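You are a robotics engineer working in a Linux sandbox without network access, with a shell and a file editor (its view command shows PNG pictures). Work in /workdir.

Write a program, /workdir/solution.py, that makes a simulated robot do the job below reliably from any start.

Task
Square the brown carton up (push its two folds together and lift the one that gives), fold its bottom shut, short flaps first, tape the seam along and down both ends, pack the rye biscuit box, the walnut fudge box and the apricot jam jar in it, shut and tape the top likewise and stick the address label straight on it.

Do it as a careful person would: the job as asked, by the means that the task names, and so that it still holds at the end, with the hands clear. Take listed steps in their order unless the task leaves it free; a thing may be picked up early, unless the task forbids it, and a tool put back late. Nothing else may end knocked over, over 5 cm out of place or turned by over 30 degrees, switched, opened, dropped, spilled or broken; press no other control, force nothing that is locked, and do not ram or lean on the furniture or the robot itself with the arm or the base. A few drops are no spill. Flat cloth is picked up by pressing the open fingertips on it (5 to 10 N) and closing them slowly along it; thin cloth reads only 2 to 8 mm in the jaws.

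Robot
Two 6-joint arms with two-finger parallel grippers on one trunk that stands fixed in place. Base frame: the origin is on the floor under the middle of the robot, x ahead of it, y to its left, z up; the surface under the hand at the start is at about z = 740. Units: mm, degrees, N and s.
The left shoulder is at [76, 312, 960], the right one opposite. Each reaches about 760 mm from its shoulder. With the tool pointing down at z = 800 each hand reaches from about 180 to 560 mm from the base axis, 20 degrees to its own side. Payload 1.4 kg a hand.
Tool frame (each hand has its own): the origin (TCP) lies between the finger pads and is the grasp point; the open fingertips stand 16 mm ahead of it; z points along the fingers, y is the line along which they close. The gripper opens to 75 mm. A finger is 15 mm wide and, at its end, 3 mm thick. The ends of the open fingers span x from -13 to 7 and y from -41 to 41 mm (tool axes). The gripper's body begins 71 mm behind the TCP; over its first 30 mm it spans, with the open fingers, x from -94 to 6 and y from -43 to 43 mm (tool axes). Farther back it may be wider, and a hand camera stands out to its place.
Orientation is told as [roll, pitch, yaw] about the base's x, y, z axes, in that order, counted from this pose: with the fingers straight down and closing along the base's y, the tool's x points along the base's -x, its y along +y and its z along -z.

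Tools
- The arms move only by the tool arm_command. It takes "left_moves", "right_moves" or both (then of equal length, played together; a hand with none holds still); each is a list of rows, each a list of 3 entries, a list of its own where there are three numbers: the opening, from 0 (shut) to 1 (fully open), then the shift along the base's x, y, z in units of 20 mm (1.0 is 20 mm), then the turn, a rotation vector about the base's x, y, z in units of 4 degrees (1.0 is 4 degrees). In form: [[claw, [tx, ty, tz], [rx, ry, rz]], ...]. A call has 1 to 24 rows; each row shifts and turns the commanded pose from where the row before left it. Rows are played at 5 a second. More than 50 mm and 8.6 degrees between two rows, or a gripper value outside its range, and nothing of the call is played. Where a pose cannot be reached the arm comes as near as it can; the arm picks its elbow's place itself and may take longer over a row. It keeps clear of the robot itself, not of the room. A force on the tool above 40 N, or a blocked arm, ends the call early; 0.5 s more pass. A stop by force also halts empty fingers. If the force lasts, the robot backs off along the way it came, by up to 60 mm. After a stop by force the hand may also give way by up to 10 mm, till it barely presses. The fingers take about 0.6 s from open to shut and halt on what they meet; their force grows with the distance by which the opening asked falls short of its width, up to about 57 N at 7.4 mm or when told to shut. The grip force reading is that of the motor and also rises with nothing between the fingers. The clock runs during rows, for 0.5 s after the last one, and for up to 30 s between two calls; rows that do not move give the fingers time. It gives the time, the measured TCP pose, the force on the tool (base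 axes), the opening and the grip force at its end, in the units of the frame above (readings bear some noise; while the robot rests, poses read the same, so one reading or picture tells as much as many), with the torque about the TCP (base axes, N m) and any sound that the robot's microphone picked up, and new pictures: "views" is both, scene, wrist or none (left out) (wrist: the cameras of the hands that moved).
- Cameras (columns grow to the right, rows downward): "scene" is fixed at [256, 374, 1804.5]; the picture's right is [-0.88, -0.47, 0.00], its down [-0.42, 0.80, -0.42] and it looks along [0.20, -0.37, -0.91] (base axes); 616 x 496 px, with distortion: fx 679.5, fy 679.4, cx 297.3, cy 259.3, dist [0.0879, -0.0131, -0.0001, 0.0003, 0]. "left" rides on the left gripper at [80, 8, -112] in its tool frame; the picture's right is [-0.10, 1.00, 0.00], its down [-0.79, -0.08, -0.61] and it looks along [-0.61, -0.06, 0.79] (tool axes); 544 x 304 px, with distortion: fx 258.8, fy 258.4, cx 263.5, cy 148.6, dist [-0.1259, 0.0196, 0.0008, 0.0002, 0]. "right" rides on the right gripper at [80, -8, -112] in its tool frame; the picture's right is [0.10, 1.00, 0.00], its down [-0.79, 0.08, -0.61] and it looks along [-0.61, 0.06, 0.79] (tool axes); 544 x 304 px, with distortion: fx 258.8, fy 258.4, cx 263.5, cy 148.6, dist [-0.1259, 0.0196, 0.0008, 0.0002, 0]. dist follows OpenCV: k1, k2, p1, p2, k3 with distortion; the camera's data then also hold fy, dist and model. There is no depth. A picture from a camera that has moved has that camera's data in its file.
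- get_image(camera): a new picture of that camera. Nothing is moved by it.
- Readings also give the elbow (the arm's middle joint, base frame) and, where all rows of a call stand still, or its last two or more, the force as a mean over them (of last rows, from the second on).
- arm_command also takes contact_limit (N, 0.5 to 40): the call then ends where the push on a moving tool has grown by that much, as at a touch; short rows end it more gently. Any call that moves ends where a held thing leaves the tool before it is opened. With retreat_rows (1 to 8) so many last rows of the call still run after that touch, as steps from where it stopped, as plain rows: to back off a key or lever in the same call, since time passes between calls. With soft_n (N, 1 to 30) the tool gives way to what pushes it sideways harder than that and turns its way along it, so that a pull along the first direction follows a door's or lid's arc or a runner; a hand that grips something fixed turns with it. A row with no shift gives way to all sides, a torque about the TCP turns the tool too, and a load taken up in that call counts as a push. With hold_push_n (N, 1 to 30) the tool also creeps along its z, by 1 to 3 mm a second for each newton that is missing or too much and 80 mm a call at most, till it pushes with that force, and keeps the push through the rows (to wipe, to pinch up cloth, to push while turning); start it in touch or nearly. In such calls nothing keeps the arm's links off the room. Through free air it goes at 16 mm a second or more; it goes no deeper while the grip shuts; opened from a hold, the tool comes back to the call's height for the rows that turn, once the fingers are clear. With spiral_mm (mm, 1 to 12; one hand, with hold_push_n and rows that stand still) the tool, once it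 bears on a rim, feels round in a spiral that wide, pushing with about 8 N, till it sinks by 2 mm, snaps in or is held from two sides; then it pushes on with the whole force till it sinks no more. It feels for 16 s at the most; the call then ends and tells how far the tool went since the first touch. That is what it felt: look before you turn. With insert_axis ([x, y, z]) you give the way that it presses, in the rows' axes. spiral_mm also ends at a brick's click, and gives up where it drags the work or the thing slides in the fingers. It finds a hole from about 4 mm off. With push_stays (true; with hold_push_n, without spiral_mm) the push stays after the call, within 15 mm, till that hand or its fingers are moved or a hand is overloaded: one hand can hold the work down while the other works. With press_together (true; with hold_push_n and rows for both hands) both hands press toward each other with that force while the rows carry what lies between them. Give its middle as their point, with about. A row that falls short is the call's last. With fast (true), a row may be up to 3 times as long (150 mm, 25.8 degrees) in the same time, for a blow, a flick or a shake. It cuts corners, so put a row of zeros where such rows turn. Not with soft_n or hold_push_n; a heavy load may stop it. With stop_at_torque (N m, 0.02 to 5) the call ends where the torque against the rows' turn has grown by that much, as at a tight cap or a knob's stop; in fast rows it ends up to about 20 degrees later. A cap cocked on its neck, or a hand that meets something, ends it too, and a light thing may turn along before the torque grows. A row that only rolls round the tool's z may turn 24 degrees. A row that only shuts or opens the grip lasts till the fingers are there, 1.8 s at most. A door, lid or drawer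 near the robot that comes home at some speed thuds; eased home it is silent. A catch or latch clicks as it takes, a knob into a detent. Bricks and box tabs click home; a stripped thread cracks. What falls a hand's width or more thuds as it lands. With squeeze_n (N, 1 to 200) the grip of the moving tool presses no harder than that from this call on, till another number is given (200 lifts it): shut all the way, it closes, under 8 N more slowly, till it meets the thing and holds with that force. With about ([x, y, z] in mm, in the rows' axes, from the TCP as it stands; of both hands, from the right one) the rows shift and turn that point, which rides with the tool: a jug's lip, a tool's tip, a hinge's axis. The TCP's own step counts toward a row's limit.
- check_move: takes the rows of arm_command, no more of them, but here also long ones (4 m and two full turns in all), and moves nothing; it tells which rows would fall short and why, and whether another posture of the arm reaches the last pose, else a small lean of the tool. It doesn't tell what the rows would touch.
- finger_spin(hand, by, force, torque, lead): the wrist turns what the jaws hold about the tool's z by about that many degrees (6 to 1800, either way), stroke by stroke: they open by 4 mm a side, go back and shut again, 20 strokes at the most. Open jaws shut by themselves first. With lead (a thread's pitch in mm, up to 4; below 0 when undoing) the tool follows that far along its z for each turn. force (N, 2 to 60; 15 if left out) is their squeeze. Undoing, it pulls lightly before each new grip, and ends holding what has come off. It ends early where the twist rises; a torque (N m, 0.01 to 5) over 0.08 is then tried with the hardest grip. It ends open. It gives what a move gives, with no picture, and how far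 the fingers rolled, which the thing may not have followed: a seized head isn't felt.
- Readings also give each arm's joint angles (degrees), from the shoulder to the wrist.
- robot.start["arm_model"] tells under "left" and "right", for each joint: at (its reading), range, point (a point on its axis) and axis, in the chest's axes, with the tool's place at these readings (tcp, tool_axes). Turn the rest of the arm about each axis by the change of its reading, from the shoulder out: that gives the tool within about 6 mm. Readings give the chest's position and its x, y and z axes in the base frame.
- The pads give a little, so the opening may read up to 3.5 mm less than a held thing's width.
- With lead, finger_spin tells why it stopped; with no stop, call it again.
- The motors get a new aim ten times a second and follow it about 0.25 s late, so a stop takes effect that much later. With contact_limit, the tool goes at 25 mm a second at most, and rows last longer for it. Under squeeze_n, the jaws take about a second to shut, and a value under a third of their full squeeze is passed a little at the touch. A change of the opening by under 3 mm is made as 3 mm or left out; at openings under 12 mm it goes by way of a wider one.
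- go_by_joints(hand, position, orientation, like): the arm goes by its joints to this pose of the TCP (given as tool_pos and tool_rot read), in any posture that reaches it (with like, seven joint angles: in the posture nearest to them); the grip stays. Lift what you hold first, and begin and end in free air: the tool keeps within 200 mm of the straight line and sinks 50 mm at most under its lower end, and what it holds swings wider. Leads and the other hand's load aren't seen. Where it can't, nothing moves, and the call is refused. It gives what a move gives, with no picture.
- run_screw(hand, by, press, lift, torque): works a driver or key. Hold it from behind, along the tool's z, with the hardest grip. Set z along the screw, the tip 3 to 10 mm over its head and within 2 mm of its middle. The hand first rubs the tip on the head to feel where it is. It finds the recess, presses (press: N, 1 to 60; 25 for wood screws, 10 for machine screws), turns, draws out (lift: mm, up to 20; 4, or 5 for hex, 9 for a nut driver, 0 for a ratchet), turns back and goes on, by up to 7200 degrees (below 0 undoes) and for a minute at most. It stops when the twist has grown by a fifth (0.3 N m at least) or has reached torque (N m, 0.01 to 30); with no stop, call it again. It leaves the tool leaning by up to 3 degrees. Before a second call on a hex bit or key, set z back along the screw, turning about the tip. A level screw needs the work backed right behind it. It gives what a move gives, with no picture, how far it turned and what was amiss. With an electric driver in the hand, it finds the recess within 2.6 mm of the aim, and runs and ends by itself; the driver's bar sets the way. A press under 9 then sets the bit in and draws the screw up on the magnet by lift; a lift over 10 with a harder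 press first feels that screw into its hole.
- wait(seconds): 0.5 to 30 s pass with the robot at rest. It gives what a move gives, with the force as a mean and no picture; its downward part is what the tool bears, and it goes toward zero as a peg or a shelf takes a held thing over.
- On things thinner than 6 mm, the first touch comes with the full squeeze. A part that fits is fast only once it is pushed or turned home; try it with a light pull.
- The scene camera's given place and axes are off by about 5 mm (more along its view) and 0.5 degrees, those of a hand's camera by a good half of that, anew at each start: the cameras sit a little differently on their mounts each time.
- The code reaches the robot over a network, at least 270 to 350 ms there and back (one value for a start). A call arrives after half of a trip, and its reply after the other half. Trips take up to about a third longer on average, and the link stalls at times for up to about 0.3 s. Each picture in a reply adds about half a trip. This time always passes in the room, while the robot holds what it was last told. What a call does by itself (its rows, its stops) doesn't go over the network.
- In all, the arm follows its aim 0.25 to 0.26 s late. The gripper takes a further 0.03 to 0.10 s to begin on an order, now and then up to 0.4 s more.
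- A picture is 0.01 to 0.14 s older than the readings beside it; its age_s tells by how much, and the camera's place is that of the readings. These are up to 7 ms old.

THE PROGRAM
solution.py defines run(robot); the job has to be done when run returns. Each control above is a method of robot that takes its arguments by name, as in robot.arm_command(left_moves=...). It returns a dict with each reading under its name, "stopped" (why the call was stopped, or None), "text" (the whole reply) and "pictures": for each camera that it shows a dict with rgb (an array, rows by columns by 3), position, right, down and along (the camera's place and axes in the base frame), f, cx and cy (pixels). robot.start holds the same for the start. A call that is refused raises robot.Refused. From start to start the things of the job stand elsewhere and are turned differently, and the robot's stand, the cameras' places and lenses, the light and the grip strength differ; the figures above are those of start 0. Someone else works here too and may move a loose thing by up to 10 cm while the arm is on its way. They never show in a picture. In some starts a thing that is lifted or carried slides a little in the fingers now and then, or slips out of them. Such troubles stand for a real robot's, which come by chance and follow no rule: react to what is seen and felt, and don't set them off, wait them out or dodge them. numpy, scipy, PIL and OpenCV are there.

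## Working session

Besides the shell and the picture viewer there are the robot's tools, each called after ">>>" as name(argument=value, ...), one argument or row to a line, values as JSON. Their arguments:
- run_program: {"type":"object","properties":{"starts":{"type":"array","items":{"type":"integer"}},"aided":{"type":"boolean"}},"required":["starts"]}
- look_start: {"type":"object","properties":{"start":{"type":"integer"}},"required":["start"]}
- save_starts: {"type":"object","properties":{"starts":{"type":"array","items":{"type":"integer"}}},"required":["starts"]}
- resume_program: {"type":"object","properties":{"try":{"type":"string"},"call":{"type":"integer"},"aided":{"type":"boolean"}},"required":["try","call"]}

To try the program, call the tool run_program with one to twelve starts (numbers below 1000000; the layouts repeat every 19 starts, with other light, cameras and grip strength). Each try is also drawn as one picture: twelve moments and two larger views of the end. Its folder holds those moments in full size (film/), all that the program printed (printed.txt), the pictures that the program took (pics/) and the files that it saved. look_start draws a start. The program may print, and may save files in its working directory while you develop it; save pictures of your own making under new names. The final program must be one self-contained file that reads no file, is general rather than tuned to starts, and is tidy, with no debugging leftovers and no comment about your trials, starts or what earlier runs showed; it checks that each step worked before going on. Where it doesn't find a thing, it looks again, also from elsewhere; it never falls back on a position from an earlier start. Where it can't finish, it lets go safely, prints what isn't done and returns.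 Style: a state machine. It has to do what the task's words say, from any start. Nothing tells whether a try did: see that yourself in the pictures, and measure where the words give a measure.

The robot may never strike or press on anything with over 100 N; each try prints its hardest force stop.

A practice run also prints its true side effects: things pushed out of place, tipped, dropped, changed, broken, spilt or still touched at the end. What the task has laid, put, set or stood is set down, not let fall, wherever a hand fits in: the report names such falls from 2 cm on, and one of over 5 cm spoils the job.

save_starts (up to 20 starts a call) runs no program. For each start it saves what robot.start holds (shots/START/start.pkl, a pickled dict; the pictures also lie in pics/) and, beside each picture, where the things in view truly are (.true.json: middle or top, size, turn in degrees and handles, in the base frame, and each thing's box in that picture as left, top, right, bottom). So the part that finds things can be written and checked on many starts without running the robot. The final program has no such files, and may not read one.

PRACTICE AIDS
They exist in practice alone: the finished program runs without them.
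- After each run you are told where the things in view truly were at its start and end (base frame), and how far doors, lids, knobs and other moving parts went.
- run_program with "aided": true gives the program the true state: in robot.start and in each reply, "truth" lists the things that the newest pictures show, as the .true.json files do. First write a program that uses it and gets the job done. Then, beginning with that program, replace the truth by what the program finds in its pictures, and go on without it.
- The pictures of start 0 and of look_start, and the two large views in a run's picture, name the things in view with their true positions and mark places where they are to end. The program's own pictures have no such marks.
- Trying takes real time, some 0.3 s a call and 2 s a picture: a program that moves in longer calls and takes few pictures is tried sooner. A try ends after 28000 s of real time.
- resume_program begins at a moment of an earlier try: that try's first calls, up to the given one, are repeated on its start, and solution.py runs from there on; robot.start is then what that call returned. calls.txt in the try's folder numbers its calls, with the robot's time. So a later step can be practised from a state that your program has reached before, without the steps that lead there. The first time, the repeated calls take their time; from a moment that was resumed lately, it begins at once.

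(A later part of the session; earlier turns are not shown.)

```bash
cd /workdir; cat src/b_eyes.py
```

```text
# ---------------------------------------------------------------- the cameras

# How much a pixel looks like each stuff, from its lightness, red over blue and purple over green,
# all as logarithms and counted from the table's.
STUFFS = {
    'card': lambda l, r, p: (ramp(r, .14, .28) * ramp(r, 1.25, 1) * ramp(p, -.42, -.26) * ramp(p, .45, .25)
                             * ramp(l, -2.4, -1.9)),
    'blue': lambda l, r, p: ramp(r, -.2, -.38) * ramp(l, -1.9, -1.5),
    'yellow': lambda l, r, p: ramp(r, .3, .55) * ramp(p, -.2, -.36),
    'jar': lambda l, r, p: np.maximum(ramp(r, .14, .28) * ramp(p, -.14, -.26), ramp(r, .55, .75)),
    'roll': lambda l, r, p: ramp(r, .45, .7) * ramp(p, .55, .3),
    'red': lambda l, r, p: ramp(r, .25, .45) * ramp(p, .25, .45),
    'dark': lambda l, r, p: ramp(l, -.35, -.6) * ramp(r, .12, 0),
    'white': lambda l, r, p: ramp(l, -.35, 0) * ramp(r, .22, .1),
}
EDGES = [(k, np.roll([0, i, j], k)) for k in range(3) for i in (1, -1) for j in (1, -1)]
FINGERTIPS = np.array([[7, 38.8, 16], [7, -38.8, 16]])
PLAN_STEP, PLAN_CORNER, PLAN_SHAPE = 4, vec(100, -760), (200, 380)


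class View:
    """A picture, its camera, and the arms' readings when it was taken."""

    def __init__(self, camera, picture, readings, white=None):
        self.camera, self.readings = camera, readings
        self.told = Pose(vec(*picture['position']), np.column_stack([picture[k] for k in ('right', 'down', 'along')]))
        self.eye, self.R = self.told[:2]
        self.K = np.array([[picture['f'], 0, picture['cx']],
                           [0, picture.get('fy', picture['f']), picture['cy']], [0, 0, 1.]])
        self.dist = vec(*picture.get('dist', [0] * 5))
        self.rgb = np.asarray(picture['rgb'])
        self.hands, self.hidden, self.maps = readings, [], {}
        self.smooth = cv2.GaussianBlur(self.rgb.astype(np.float32), (0, 0), .8) + 6
        red, green, blue = np.moveaxis(np.log(self.smooth), -1, 0)
        colour = np.stack([np.log(self.smooth.mean(2)), red - blue, red + blue - 2 * green], -1)
        self.white = self.table_colour(colour) if white is None else white
        self.colour = (colour - self.white).astype(np.float32)

    def table_colour(self, colour):
        grid = np.mgrid[200:700:8, -600:600:8].reshape(2, -1).T
        uv = self.project(np.column_stack([grid, np.full(len(grid), TABLE)]))
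        uv = uv[self.inside(uv)].astype(int)
        seen = colour[uv[:, 1], uv[:, 0]] if len(uv) > 300 else colour.reshape(-1, 3)
        light = seen[seen[:, 0] > np.percentile(seen[:, 0], 90) - .6]
        if (light[:, 0] < 5.52).mean() > .1:
            light = light[light[:, 0] < 5.52]
        return np.median(light[light[:, 1] < np.percentile(light[:, 1], 12) + .2], 0)

    def inside(self, uv, border=1):
        return ((uv > border) & (uv < vec(*self.rgb.shape[1::-1]) - 1 - border)).all(-1)

    def project(self, points):
        local = (points - self.eye) @ self.R
        x, y = np.moveaxis(local[..., :2] / np.maximum(local[..., 2:], 1e-3), -1, 0)
        k1, k2, p1, p2, k3 = self.dist
        r = np.minimum(x * x + y * y, 3)
        bent = np.stack([x * k + 2 * p1 * x * y + p2 * (r + 2 * x * x),
                         y * k + 2 * p2 * x * y + p1 * (r + 2 * y * y)], -1)
        return np.where((r < 3)[..., None], bent * np.diag(self.K)[:2] + self.K[:2, 2], -1e4)

    def rays(self, uv):
        flat = cv2.undistortPointsIter(uv.reshape(-1, 1, 2), self.K, self.dist, None, None, (3, 20, 1e-7))
        rays = np.column_stack([flat.reshape(-1, 2), np.ones(len(flat))]) @ self.R.T
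        return rays / norm(rays)[:, None]

    def like(self, stuff):
        if stuff not in self.maps:
            self.maps[stuff] = STUFFS[stuff](*np.moveaxis(self.colour, -1, 0)).astype(np.float32)
        return self.maps[stuff]

    @staticmethod
    def sample(image, uv):
        uv = uv.astype(np.float32)
        return cv2.remap(image, uv[..., 0], uv[..., 1], cv2.INTER_LINEAR, borderMode=cv2.BORDER_REPLICATE)

    def uncovered(self, blocks):
        """1 where the picture shows none of the blocks."""
        mask = np.ones(self.rgb.shape[:2], np.uint8)
        signs = np.array([(i, j, k) for i in (1, -1) for j in (1, -1) for k in (1, -1)])
        for b in blocks:
            local = (b.mid + (signs * b.half) @ b.axes.T - self.eye) @ self.R
            if local[:, 2].max() > 15:
                uv = local[:, :2] / np.maximum(local[:, 2:], 15) * np.diag(self.K)[:2] + self.K[:2, 2]
                cv2.fillConvexPoly(mask, cv2.convexHull(uv.astype(np.int32)), 0)
        return mask.astype(np.float32)

    def plan(self, image, height, covers=()):
        """The image as seen from straight above at that height, and where it is valid."""
        grid = np.moveaxis(np.indices(PLAN_SHAPE), 0, -1) * PLAN_STEP + PLAN_CORNER
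        uv = self.project(np.dstack([grid, np.full(PLAN_SHAPE, height)]))
        valid = self.inside(uv) * self.sample(self.uncovered(self.hidden + list(covers)), uv)
        return self.sample(image, uv), valid.astype(np.float32)

    def cast(self, rays, blocks):
        """The first block that each ray meets (-1 for none), how far off it is and its normal there."""
        mid, axes, half = stacked(blocks)
        origin = np.einsum('bi,bij->bj', self.eye - mid, axes)
        way = (rays @ axes.transpose(1, 0, 2).reshape(3, -1)).reshape(len(rays), -1, 3)
        way = np.where(np.abs(way) < 1e-9, 1e-9, way)
        near, far = -origin / way - half / np.abs(way), -origin / way + half / np.abs(way)
        depth = near.max(2)
        depth = np.where((depth < far.min(2)) & (depth > 0), depth, 1e9)
        first, each = depth.argmin(1), np.arange(len(rays))
        normal = axes[first, :, near[each, first].argmax(1)]
        return np.where(depth[each, first] < 1e9, first, -1), depth[each, first], normal

    def outline(self, blocks):
        """Samples on the edges that show: their block, place on it, outward normal and the stuff behind."""
        samples = []
        for i, b in enumerate(blocks):
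            scale = self.K[0, 0] / max(norm(b.mid - self.eye), 60)
            for k, middle in EDGES:
                count = min(int(2 * b.half[k] * scale / 7 + .5), 24)
                samples += [(i, k, *(middle + np.eye(3)[k] * ((2 * j + 1) / count - 1))) for j in range(count)]
        samples = np.array(samples).reshape(-1, 5)
        owner, along, place = samples[:, 0].astype(int), samples[:, 1].astype(int), samples[:, 2:]
        points = points_on(blocks, owner, place)
        uv, depth = self.project(points), norm(points - self.eye)
        tangent = self.project(points + stacked(blocks)[1][owner, :, along]) - uv
        keep = self.inside(uv, 3) & (norm(tangent) * depth / self.K[0, 0] > .3)
        owner, place, uv, depth, tangent = (a[keep] for a in (owner, place, uv, depth, tangent))
        if not len(owner):
            return owner, place, uv, owner
        normal = tangent[:, ::-1] * (1, -1) / norm(tangent)[:, None]
        everything = blocks + self.hidden
        (a, depth_a, face_a), (b, depth_b, face_b) = (
            self.cast(self.rays(uv + s * .25 * normal), everything) for s in (-1, 1))
        flip = depth_b < depth_a
        normal[flip] *= -1
        a, b = np.where(flip, b, a), np.where(flip, a, b)
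        stuffs = np.array([each.stuff for each in everything] + [''])
        mine = ((a == owner) | (b == owner)) & (np.abs(np.minimum(depth_a, depth_b) - depth) < 4)
        shows = (np.abs(depth_a - depth_b) > 3) | (np.abs((face_a * face_b).sum(1)) < .8) | (stuffs[a] != stuffs[b])
        keep = mine & shows & (stuffs[a] == stuffs[owner])
        return owner[keep], place[keep], normal[keep], stuffs[b][keep]

    def evidence(self, uv, normal, inner, outer, reach):
        """For each sample and half pixel along its normal: how much an edge of its kind shows there."""
        steps = np.arange(-reach - 3, reach + 3.1, .5)[None, :, None]
        tangent = normal[:, ::-1] * (1, -1)
        lines = [uv[:, None] + steps * normal[:, None] + k * tangent[:, None] for k in (-2, 0, 2)]

        def read(image):
            return sum(self.sample(image, line) for line in lines) / 3

        rgb = read(self.smooth)
        change = rgb[:, 8:-4] - rgb[:, 4:-8]
        red, green, blue = np.moveaxis(2 * change / (rgb[:, 8:-4] + rgb[:, 4:-8]), -1, 0)
        slope = np.sqrt((red + green + blue) ** 2 / 9 + 1.5 * (red - blue) ** 2 + .7 * (red + blue - 2 * green) ** 2)
        steep = norm(change)
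        peak = ramp(steep / (cv2.dilate(steep, np.ones((1, 7), np.uint8)) + 1e-6), .75, 1)
        edge = peak * slope ** 2 / (slope ** 2 + .11 ** 2)
        for stuff in set(inner):
            like = read(self.like(stuff))
            within, beyond = np.maximum(like[:, 1:-11], like[:, 3:-9]), like[:, 12:]
            fits = np.where((outer == stuff)[:, None], .6 * np.maximum(beyond, .4), 1 - .8 * beyond)
            edge = np.where((inner == stuff)[:, None], edge * within * fits, edge)
        return edge * self.inside(lines[1][:, 6:-6], 2)


def points_on(blocks, owner, place):
    mid, axes, half = stacked(blocks)
    return mid[owner] + np.einsum('nij,nj->ni', axes[owner], place * half[owner])


def fit_edges(view, model, mean, cov, random):
    """Fits the edges of model(x) to the picture, from many starts and from coarse to fine.

    Gives x, its covariance, and for each edge sample its block and whether it was found.
    """
    root, size = np.linalg.cholesky(cov), len(mean)
    best = np.zeros(size)
    for stage in range(3):
        x = mean + root @ best
        blocks = model(x)
        owner, place, normal, outer = view.outline(blocks)
        if not len(owner):
            return mean, cov, owner, owner > 0
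        uv = view.project(points_on(blocks, owner, place))
        nudged = [view.project(points_on(model(x + .01 * column), owner, place)) for column in root.T]
        slopes = np.clip(np.column_stack([((near - uv) * normal).sum(1) * 100 for near in nudged]), -99, 99)
        spread = np.percentile(norm(slopes), 80)
        reach = int(np.clip(spread * .6 / stage, 5, 14) if stage else np.clip(2.5 * spread, 6, 60))
        edge = view.evidence(uv, normal, np.array([b.stuff for b in blocks])[owner], outer, reach)
        steps, each = np.arange(-reach, reach + .1, .5), np.arange(len(owner))
        tries = best + np.vstack([np.zeros(size), random.normal(size=(40, size)) * (.2 / stage if stage else 1)])

        def under(table, shifts):
            column = np.clip(np.rint((shifts + reach) * 2).astype(int), 0, len(steps) - 1)
            return table[each, column] * (np.abs(shifts) <= reach)

        for blur in [s for s in (9, 6, 4, 4, 2.5, 2.5, 1.6, 1.6, 1, 1, 1) if s <= reach / 2.5]:
            mass, moment = (gaussian_filter1d(e, 2 * blur, mode='constant') * blur * 2.1 for e in (edge, edge * steps))
            shifts = (tries - best) @ slopes.T
            near = under(mass, shifts)
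            weight = near / (near + .3) / (2.5 * max(blur / 2, 1)) ** 2
            information = (slopes.T * weight[:, None]) @ slopes + np.eye(size)
            pull = (weight * (under(moment / (mass + 1e-6), shifts) - shifts)) @ slopes - tries
            tries = tries + np.linalg.solve(information, pull[..., None])[..., 0]
        near = under(mass, (tries - best) @ slopes.T)
        winner = np.argmax(np.log(np.minimum(near, 1) + .3).sum(1) / 3 - (tries ** 2).sum(1) / 2)
        best = tries[winner]
    return mean + root @ best, root @ np.linalg.inv(information[winner]) @ root.T, owner, near[winner] > .3


def looking(hand, eye, target, roll):
    """The tool pose that puts the hand's camera at eye and shows the target just past the fingertips."""
    side = SIDE[hand]
    camera = frame(vec(-.43, -.04 * side, .93), x=vec(-.1 * side, 1, 0))
    along = unit(target - eye)
    R = rot(along, roll) @ frame(along, x=np.cross(along, Z + .01 * X)) @ camera.T
    return Pose(eye - R @ vec(80, 8 * side, -112), R)


# ---------------------------------------------------------------- what is in the room

LONG, WIDE, FLAP = 101., 77., 75.  # from the carton's middle to its hinges; the flaps' length
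RIM = {'bottom': 922., 'top': 848.}  # height of the long hinges with that end up
GOODS = {'rye biscuit box': (115, 55, 40), 'walnut fudge box': (105, 52, 36), 'apricot jam jar': (54, 54, 50)}
RYE, FUDGE, JAR = GOODS
ROLLER = vec(141.5, -50.5, 0)  # from the middle of the gun
GUN = drum((38, 8, 2), 54, 49, 'roll') + [block((-83, -17, 0), (138, 21, 28), 'red')]
LABEL = vec(0, -30, 75)  # from the foot of the feeder


def standing(blocks):
    return lambda x, y, yaw: moved(blocks, vec(x, y, TABLE), rot(Z, yaw))


def carton(skew, upper, lower):
    """Walls and flaps about the carton's middle, in the axes: near end, left side, up.

    The flaps come in the order near, far, left, right; None leaves them out.
    """
    across = vec(sin(skew), cos(skew), 0)
    blocks = []
    walls = ((X * LONG, across * WIDE, 4), (-X * LONG, across * WIDE, 4),
             (across * WIDE, X * LONG, 0), (-across * WIDE, X * LONG, 0))
    for i, (mid, half, lower_by) in enumerate(walls):
        out = np.cross(unit(half), Z)
        out *= np.sign(out @ mid)
        height = 53 - lower_by
        blocks.append(sheet(mid - half - Z * height, 2 * half, Z * 2 * height))
        for up, angles in ((Z, upper), (-Z, lower)):
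            if angles is not None:
                along = half - unit(half) * 2
                blocks.append(sheet(mid - along + up * height, 2 * along,
                                    FLAP * (up * cos(angles[i]) - out * sin(angles[i]))))
    return blocks


def flat_carton():
    blocks = []
    for mid, height, tilt, length, width in ((0, 1.8, 0, 202, 106), (175, 4.3, 2, 152, 98),
                                             (-24.5, 8, 2, 152, 98), (149, 10.8, 0, 202, 106)):
        for size in ((length, width, 3.5), (length - 6, width + 2 * FLAP + 1.5, 3.5)):
            blocks.append(block((mid, 0, height), size, 'card', rot(Y, -tilt)))
    return blocks


def seam_axes(seam):
    return np.column_stack([heading(seam), heading(seam - 90), Z])


def lying_carton(x, y, yaw, angle, flap):
    axes = np.column_stack([heading(yaw + 180), Z, heading(yaw - 90)])
    middle = vec(x, y, TABLE + 1) + axes @ vec(-cos(angle), sin(angle), 0) * WIDE
    return moved(carton(angle - 90, (0, 0, flap, 0), (0, 0, 0, 0)), middle, axes)


def upright_carton(end):
    legs = (0, 0, 0, 0) if end == 'bottom' else None
    return lambda x, y, seam, skew, *flaps: moved(
        carton(skew, flaps, legs), vec(x, y, RIM[end] - 53), seam_axes(seam))


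MODELS = {
    'flat carton': standing(flat_carton()),
    'lying carton': lying_carton,
    'bottom': upright_carton('bottom'),
    'top': upright_carton('top'),
    RYE: standing([block((0, 0, 19.7), (113.5, 53.5, 39.4), 'blue')]),
    FUDGE: standing([block((0, 0, 17.7), (103.5, 50.5, 35.4), 'yellow')]),
    JAR: standing(drum((0, 0, 25), 25.5, 49, 'jar')),
    'feeder': standing([block((0, 4, 37), (119, 109, 74), 'dark'), block(LABEL, (70, 105, .4), 'white')]),
    'gun': standing(moved(GUN, Z * 29, np.eye(3))),
}
# For the search from above: the turns to try, and patches (stuff, height, middle, size, weight of the rim round it).
PATTERNS = {
    'flat carton': (range(-140, -39, 5), [('card', 10, (75, 0), (350, 256), 1)]),
    RYE: (range(-180, 0, 10), [('blue', 30, (0, 0), (118, 60), .5), ('white', 40, (0, 0), (90, 36), .3)]),
    FUDGE: (range(-180, 0, 10), [('yellow', 28, (0, 0), (108, 57), .5), ('white', 36, (0, 0), (82, 34), .3)]),
    JAR: ([0], [('jar', 40, (0, 0), (46, 46), 1.5)]),
    'feeder': (range(-140, -39, 10), [('dark', 65, (0, 4), (120, 110), .5), ('white', 75, (0, -20), (64, 80), 1)]),
    'gun': (range(-60, 61, 6), [('roll', 45, (38, 8), (96, 96), .5), ('red', 56, (38, 8), (52, 52), .5),
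                                ('red', 35, (-83, -17), (139, 24), .5)]),
}


def search(view, name, covers=()):
    """The places at which the picture looks most like that thing, best first."""
    yaws, patches = PATTERNS[name]
    plans = [view.plan(view.like(stuff), TABLE + height, covers) for stuff, height, *_ in patches]
    half = int(max(norm(np.abs(mid) + vec(*size) / 2) for *_, mid, size, _ in patches) / PLAN_STEP) + 8
    grid = np.moveaxis(np.mgrid[-half:half + 1, -half:half + 1], 0, -1) * PLAN_STEP
    scores = []
    for yaw in yaws:
        score = 1
        for (like, valid), (*_, mid, size, rim_weight) in zip(plans, patches):
            out = (np.abs(grid @ rot(Z, yaw)[:2, :2] - mid) - vec(*size) / 2).max(-1)
            within, rim = out < 0, (out > 5) & (out < 20)
            kernel = within / within.sum() - rim_weight * rim / rim.sum()
            match = cv2.filter2D(like * valid, -1, kernel.astype(np.float32), borderType=cv2.BORDER_CONSTANT)
            score = score * np.maximum(match, 0) ** (1 / len(patches))
        scores.append(score)
    best, which = np.max(scores, 0), np.argmax(scores, 0)
    places = []
    for _ in range(3):
        i, j = np.unravel_index(best.argmax(), best.shape)
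        if best[i, j] > .2:
            places.append(vec(*(PLAN_CORNER + vec(i, j) * PLAN_STEP), yaws[which[i, j]]))
        cv2.circle(best, (int(j), int(i)), 14, 0, -1)
    return places


class World:
    """One Gaussian belief about the errors of the cameras and joints and about where the things are."""

    def __init__(self, arms):
        self.arms = arms
        self.random = np.random.default_rng(0)
        self.mean, self.cov, self.slots = np.zeros(0), np.zeros((0, 0)), {}
        self.things, self.fixed, self.whites = [], [], {}
        self.put('scene', np.zeros(6), (5, 5, 8, .5, .5, .5))
        for hand in HANDS:
            self.put(hand, (0, .6, -.7, 1.2, 0, 0), (1, .35, .5, 1, 1.6, 3.5))
            self.put(hand + ' camera', np.zeros(6), (2.5, 2.5, 4, .3, .3, .3))

    def __getitem__(self, name):
        return self.mean[self.slots[name]]

    def spread(self, name):
        return np.sqrt(np.diag(self.cov)[self.slots[name]])

    def put(self, name, value, spread):
        if name not in self.slots:
            self.slots[name] = np.arange(len(value)) + len(self.mean)
            self.mean, self.cov = np.pad(self.mean, (0, len(value))), np.pad(self.cov, (0, len(value)))
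        slot = self.slots[name]
        self.mean[slot] = value
        self.cov[slot, :] = self.cov[:, slot] = 0
        self.cov[slot, slot] = np.square(spread)
        if name in MODELS and name not in self.things:
            self.things.append(name)

    def forget(self, *names):
        self.things = [name for name in self.things if name not in names]

    def blocks(self, *but):
        return self.fixed + [b for name in self.things if name not in but for b in MODELS[name](*self[name])]

    def shoot(self, camera):
        picture = self.arms.robot.get_image(camera=camera)['pictures'][camera]
        return View(camera, picture, {hand: self.arms.reading(hand) for hand in HANDS})

    def aim(self, view):
        """Sets the view's camera right; gives how its shift and turn depend on the belief."""
        camera, slopes = view.camera, np.zeros((6, len(self.mean)))
        view.hands = {hand: offset_pose(hand, reading, self[hand])._replace(grip=reading.grip)
                      for hand, reading in view.readings.items()}
        view.hidden = [b for hand in HANDS if hand != camera for b in arm_blocks(hand, view.hands[hand], 14)]
        view.eye, view.R = view.told[:2]
        mount = camera
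        if camera in HANDS:
            mount, read, true = camera + ' camera', view.readings[camera], view.hands[camera]
            change = true.R @ read.R.T
            view.eye, view.R = true.p + change @ (view.eye - read.p), change @ view.R
            view.hidden += arm_blocks(camera, true, 6)[:11]
            points, axes = (part[0] for part in chain(camera, solve(camera, true.p, true.R)[0])[2:])
            slopes[:, self.slots[camera]] = np.vstack([np.radians(np.cross(axes, view.eye - points)).T, axes.T])
        slopes[:, self.slots[mount]] = np.kron(np.eye(2), view.R)
        view.eye, view.R = view.eye + view.R @ self[mount][:3], view.R @ turn(self[mount][3:])
        return slopes

    def update(self, slopes, cov, change, cov_after):
        gain = self.cov @ slopes.T @ np.linalg.inv(cov)
        self.mean = self.mean + gain @ change
        self.cov = self.cov - gain @ (cov - cov_after) @ gain.T

    def observe(self, view, names, trial=False, model=None):
        """Refines the belief by the things' edges; gives for each how many were found, and of how many."""
        slopes = np.vstack([self.aim(view)] + [np.eye(len(self.mean))[self.slots[name]] for name in names])
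        view.hidden += self.blocks(*names)
        mean = np.concatenate([np.zeros(6)] + [self[name] for name in names])
        play = (.5, .02) if view.camera == 'scene' else (.8, .25)
        cov = slopes @ self.cov @ slopes.T + np.diag(np.r_[np.repeat(play, 3) ** 2, np.full(len(mean) - 6, 1e-6)])
        cuts = np.cumsum([6] + [len(self.slots[name]) for name in names])

        def parts(x):
            return [(model or MODELS[name])(*x[a:b]) for name, a, b in zip(names, cuts, cuts[1:])]

        def seen(x):
            back = turn(-x[3:6])
            return moved(sum(parts(x), []), view.eye - back @ (view.eye + x[:3]), back)

        x, cov_after, owner, found = fit_edges(view, seen, mean, cov, self.random)
        if not trial:
            self.update(slopes, cov, x - mean, cov_after)
        whose = np.repeat(np.arange(len(names)), [len(part) for part in parts(x)])[owner]
        return {name: (int(found[whose == i].sum()), int((whose == i).sum())) for i, name in enumerate(names)}

    def locate(self, view, name, spread=(10, 10, 6)):
        """Looks for a thing on the table, where it was and wherever it seems to be; tells whether it was found."""
        self.aim(view)
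        known = name in self.things
        before = (self[name], self.spread(name)) if known else None
        best = (12, None)
        for place in ([self[name]] if known else []) + search(view, name, self.blocks(name)):
            self.put(name, place, spread)
            found, count = self.observe(view, [name], trial=True)[name]
            if found > .3 * count and found > best[0] * 1.1:
                best = (found, place)
        if best[1] is not None:
            self.put(name, best[1], spread)
            self.observe(view, [name])
        elif known:
            self.put(name, *before)
        else:
            self.forget(name)
        return best[1] is not None

    def measure_fingertips(self, hand, views):
        """Finds how the camera sits on the hand from where the open fingertips show."""
        view, slot = views[0], self.slots[hand + ' camera']
        lightest = np.max([v.colour[..., 0] for v in views], 0)
        for tip in FINGERTIPS:
            slopes = self.aim(view)
            slopes[:, self.slots[hand]] = 0
            point = view.hands[hand].p + view.hands[hand].R @ tip
            uv = view.project(point)
            u, v = np.rint(uv).astype(int) - 16
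            window = np.exp(lightest[v:v + 32, u:u + 32])
            low, high = np.percentile(window, (3, 70))
            dark = window < (low + high) / 2
            rows = np.nonzero(dark.sum(1) >= 2)[0]
            if high < 1.6 * low or not 0 < rows[0] < 28:
                continue
            shown = vec(u + np.nonzero(dark[rows[0] + 1])[0].mean(), v + rows[0])
            motions = np.vstack([-np.eye(3), -np.radians(np.cross(np.eye(3), point - view.eye))])
            slopes = (view.project(point + motions) - uv).T @ slopes
            cov = slopes @ self.cov @ slopes.T + .7 * np.eye(2)
            self.update(slopes, cov, shown - uv, np.zeros((2, 2)))

    def settle(self):
        """Hands the joints' offsets to the arms, and takes the cameras as known from now on."""
        for name in ['scene', *HANDS, *(hand + ' camera' for hand in HANDS)]:
            self.put(name, self[name], 1e-3)
        self.arms.offsets = {hand: self[hand] for hand in HANDS}
```

```bash
cd /workdir; cat src/c_job.py; cat dev/harness.py; cat dev/fake.py; cat solution.py
```

```text
# ---------------------------------------------------------------- the job

PARK = {hand: Pose(vec(250, 560 * SIDE[hand], 955), rot(Z, 50 * SIDE[hand]) @ DOWN, 1) for hand in HANDS}


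class Job:
    def __init__(self, robot):
        self.arms = Arms(robot)
        self.world = World(self.arms)

    def travel(self, hand, pose, *but, **options):
        self.arms.travel(hand, pose, self.world.blocks(*but), **options)

    def viewpoint(self, hand, eyes, target, wrist=0, grip=1):
        """A free pose that shows the target from one of the places, with the wrist rolled about as asked."""
        best, blocks = (-np.inf, None), self.world.blocks()
        for rank, eye in enumerate(eyes):
            poses = [looking(hand, eye, target, roll) for roll in range(0, 360, 15)]
            q, spare = map(np.array, zip(*(solve(hand, pose.p, pose.R) for pose in poses)))
            free = (spare > 3) & (self.arms.clearance(hand, q, grip, blocks).min(1) > 25)
            score = np.where(free, -np.abs(q[:, 5] - wrist) - 15 * rank, -np.inf)
            if score.max() > best[0]:
                best = (score.max(), poses[score.argmax()]._replace(grip=grip))
        return best[1]

    def survey(self):
        world = self.world
        world.fixed = [block((400, 0, 780), (600, 1400, 80)), block((700, 0, 900), (200, 900, 400))]
        for hand in HANDS:
            self.travel(hand, PARK[hand])
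        view = world.shoot('scene'); self.views = [view]
        world.fixed = []
        world.locate(view, 'flat carton', (20, 20, 8))
        middle = vec(*world['flat carton'][:2], TABLE)
        world.fixed = [block((400, 0, 780), (600, 1400, 80)), block((max(middle[0] + 200, 540) + 150, 0, 900), (300, 900, 400))]
        for hand, centre in (('left', middle + vec(0, 170, 0)), ('right', middle + vec(50, -320, 0))):
            side = SIDE[hand]
            for eye, aim, wrist in (((60, 60, 330), (0, 50, 0), 0), ((-130, 110, 300), (20, 0, 0), 80), ((90, -110, 280), (0, 0, 0), -50),
                                    ((-60, -100, 300), (0, 40, 0), -90), ((30, 90, 260), (-20, -90, 0), 60), ((110, 20, 250), (-20, -20, 0), 0)):
                eye = centre + vec(*eye) * (1, side, 1)
                home = vec(380, 260 * side, 1050)
                pose = self.viewpoint(hand, [eye + (home - eye) * k for k in (0, .2, .4, .7)], centre + vec(*aim) * (1, side, 1), wrist)
                if pose is not None:
                    self.travel(hand, pose)
                    self.views.append(world.shoot(hand))
            self.travel(hand, PARK[hand])
        return 'done'
"""development only: runs src/* with truth logging, a watchdog and saved states"""
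import sys,os,signal,pickle,time,types,json,traceback,numpy as np
np.set_printoptions(precision=1,suppress=True,linewidth=220)
def load():
    m=types.ModuleType('prog'); sys.modules['prog']=m
    src=''.join(open('/workdir/src/'+f).read() for f in ('a_arms.py','b_eyes.py','c_job.py')); open('/workdir/v/prog.py','w').write(src)
    exec(compile(src,'/workdir/v/prog.py','exec'),m.__dict__); return m
class Spy:
    def __init__(s,r): s.r=r; s.start=r.start; s.Refused=r.Refused; s.n=0; s.T={}; s.fresh=set(); s.last=r.start; s.take(r.start)
    def take(s,x):
        if 'left_tool_pos' in x: s.last=x
        if x.get('truth'):
            for t in x['truth']: s.T[t['name'].replace('brown carton ','')]=t
            s.fresh={t['name'].replace('brown carton ','') for t in x['truth']}
        return x
    def __getattr__(s,k):
        f=getattr(s.r,k)
        def g(**kw):
            if s.n>4000: raise SystemExit
            x=f(**kw); s.n+=1
            odd=[l for l in x['text'].split('\n') if l and not l.startswith(('time_s','left_','right_','chest','stops so far')) and 'joints allow' not in l]
            if k!='get_image' and (odd or x['stopped']): print(f'   [{s.n}]',[l[:130] for l in odd])
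            return s.take(x)
        return g
def watchdog(t):
    def boom(*a): traceback.print_stack(a[1]); print('WATCHDOG'); sys.stdout.flush(); os._exit(1)
    try: signal.signal(signal.SIGVTALRM,boom); signal.setitimer(signal.ITIMER_VIRTUAL,t)
    except Exception as e: print('no watchdog',e)
"""a robot that does as told, for dry runs"""
import pickle,numpy as np
from scipy.spatial.transform import Rotation as Rot
class Fake:
    class Refused(Exception): pass
    def __init__(s,n,pic=None):
        s.start=pickle.load(open(f'/workdir/shots/{n}/start.pkl','rb')); s.r=dict(s.start); s.r['text']=''; s.pic=pic; s.rows=0; s.calls=0; s.hook=None
    def arm_command(s,**kw):
        s.r=dict(s.r); s.calls+=1; n=max(len(kw.get(h+'_moves',[])) for h in ('left','right')); assert 1<=n<=24
        for i in range(n):
            for h in ('left','right'):
                if h+'_moves' not in kw: continue
                g,t,w=kw[h+'_moves'][i]; assert 0<=g<=1 and np.linalg.norm(t)<=2.5 and np.linalg.norm(w)<=2.15,(g,t,w)
                s.r[h+'_tool_pos']=np.array(s.r[h+'_tool_pos'])+20*np.array(t); s.r[h+'_finger_gap']=75*g
                s.r[h+'_tool_rot']=(Rot.from_rotvec(np.radians(4*np.array(w)))*Rot.from_euler('xyz',s.r[h+'_tool_rot'],degrees=True)).as_euler('xyz',degrees=True)
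            s.rows+=1
            if s.hook: s.hook(s.r)
        return s.r
    def wait(s,seconds): return s.r
    def get_image(s,camera): return {'pictures':{camera:s.start['pictures'][camera]}}
import sys; sys.path.insert(0,'/workdir/dev')
from harness import *
def run(robot):
    watchdog(120); P=load(); r=Spy(robot); j=P.Job(r); t=time.time()
    try: j.survey()
    finally:
        pickle.dump(([(v.camera,dict(position=v.told.p,right=v.told.R[:,0],down=v.told.R[:,1],along=v.told.R[:,2],f=v.K[0,0],fy=v.K[1,1],cx=v.K[0,2],cy=v.K[1,2],dist=v.dist,rgb=v.rgb),{h:tuple(x) for h,x in v.readings.items()}) for v in j.views],r.T),open('views.pkl','wb'))
        print(len(j.views),'%.0f s real, %.0f cpu'%(time.time()-t,time.process_time()))
```

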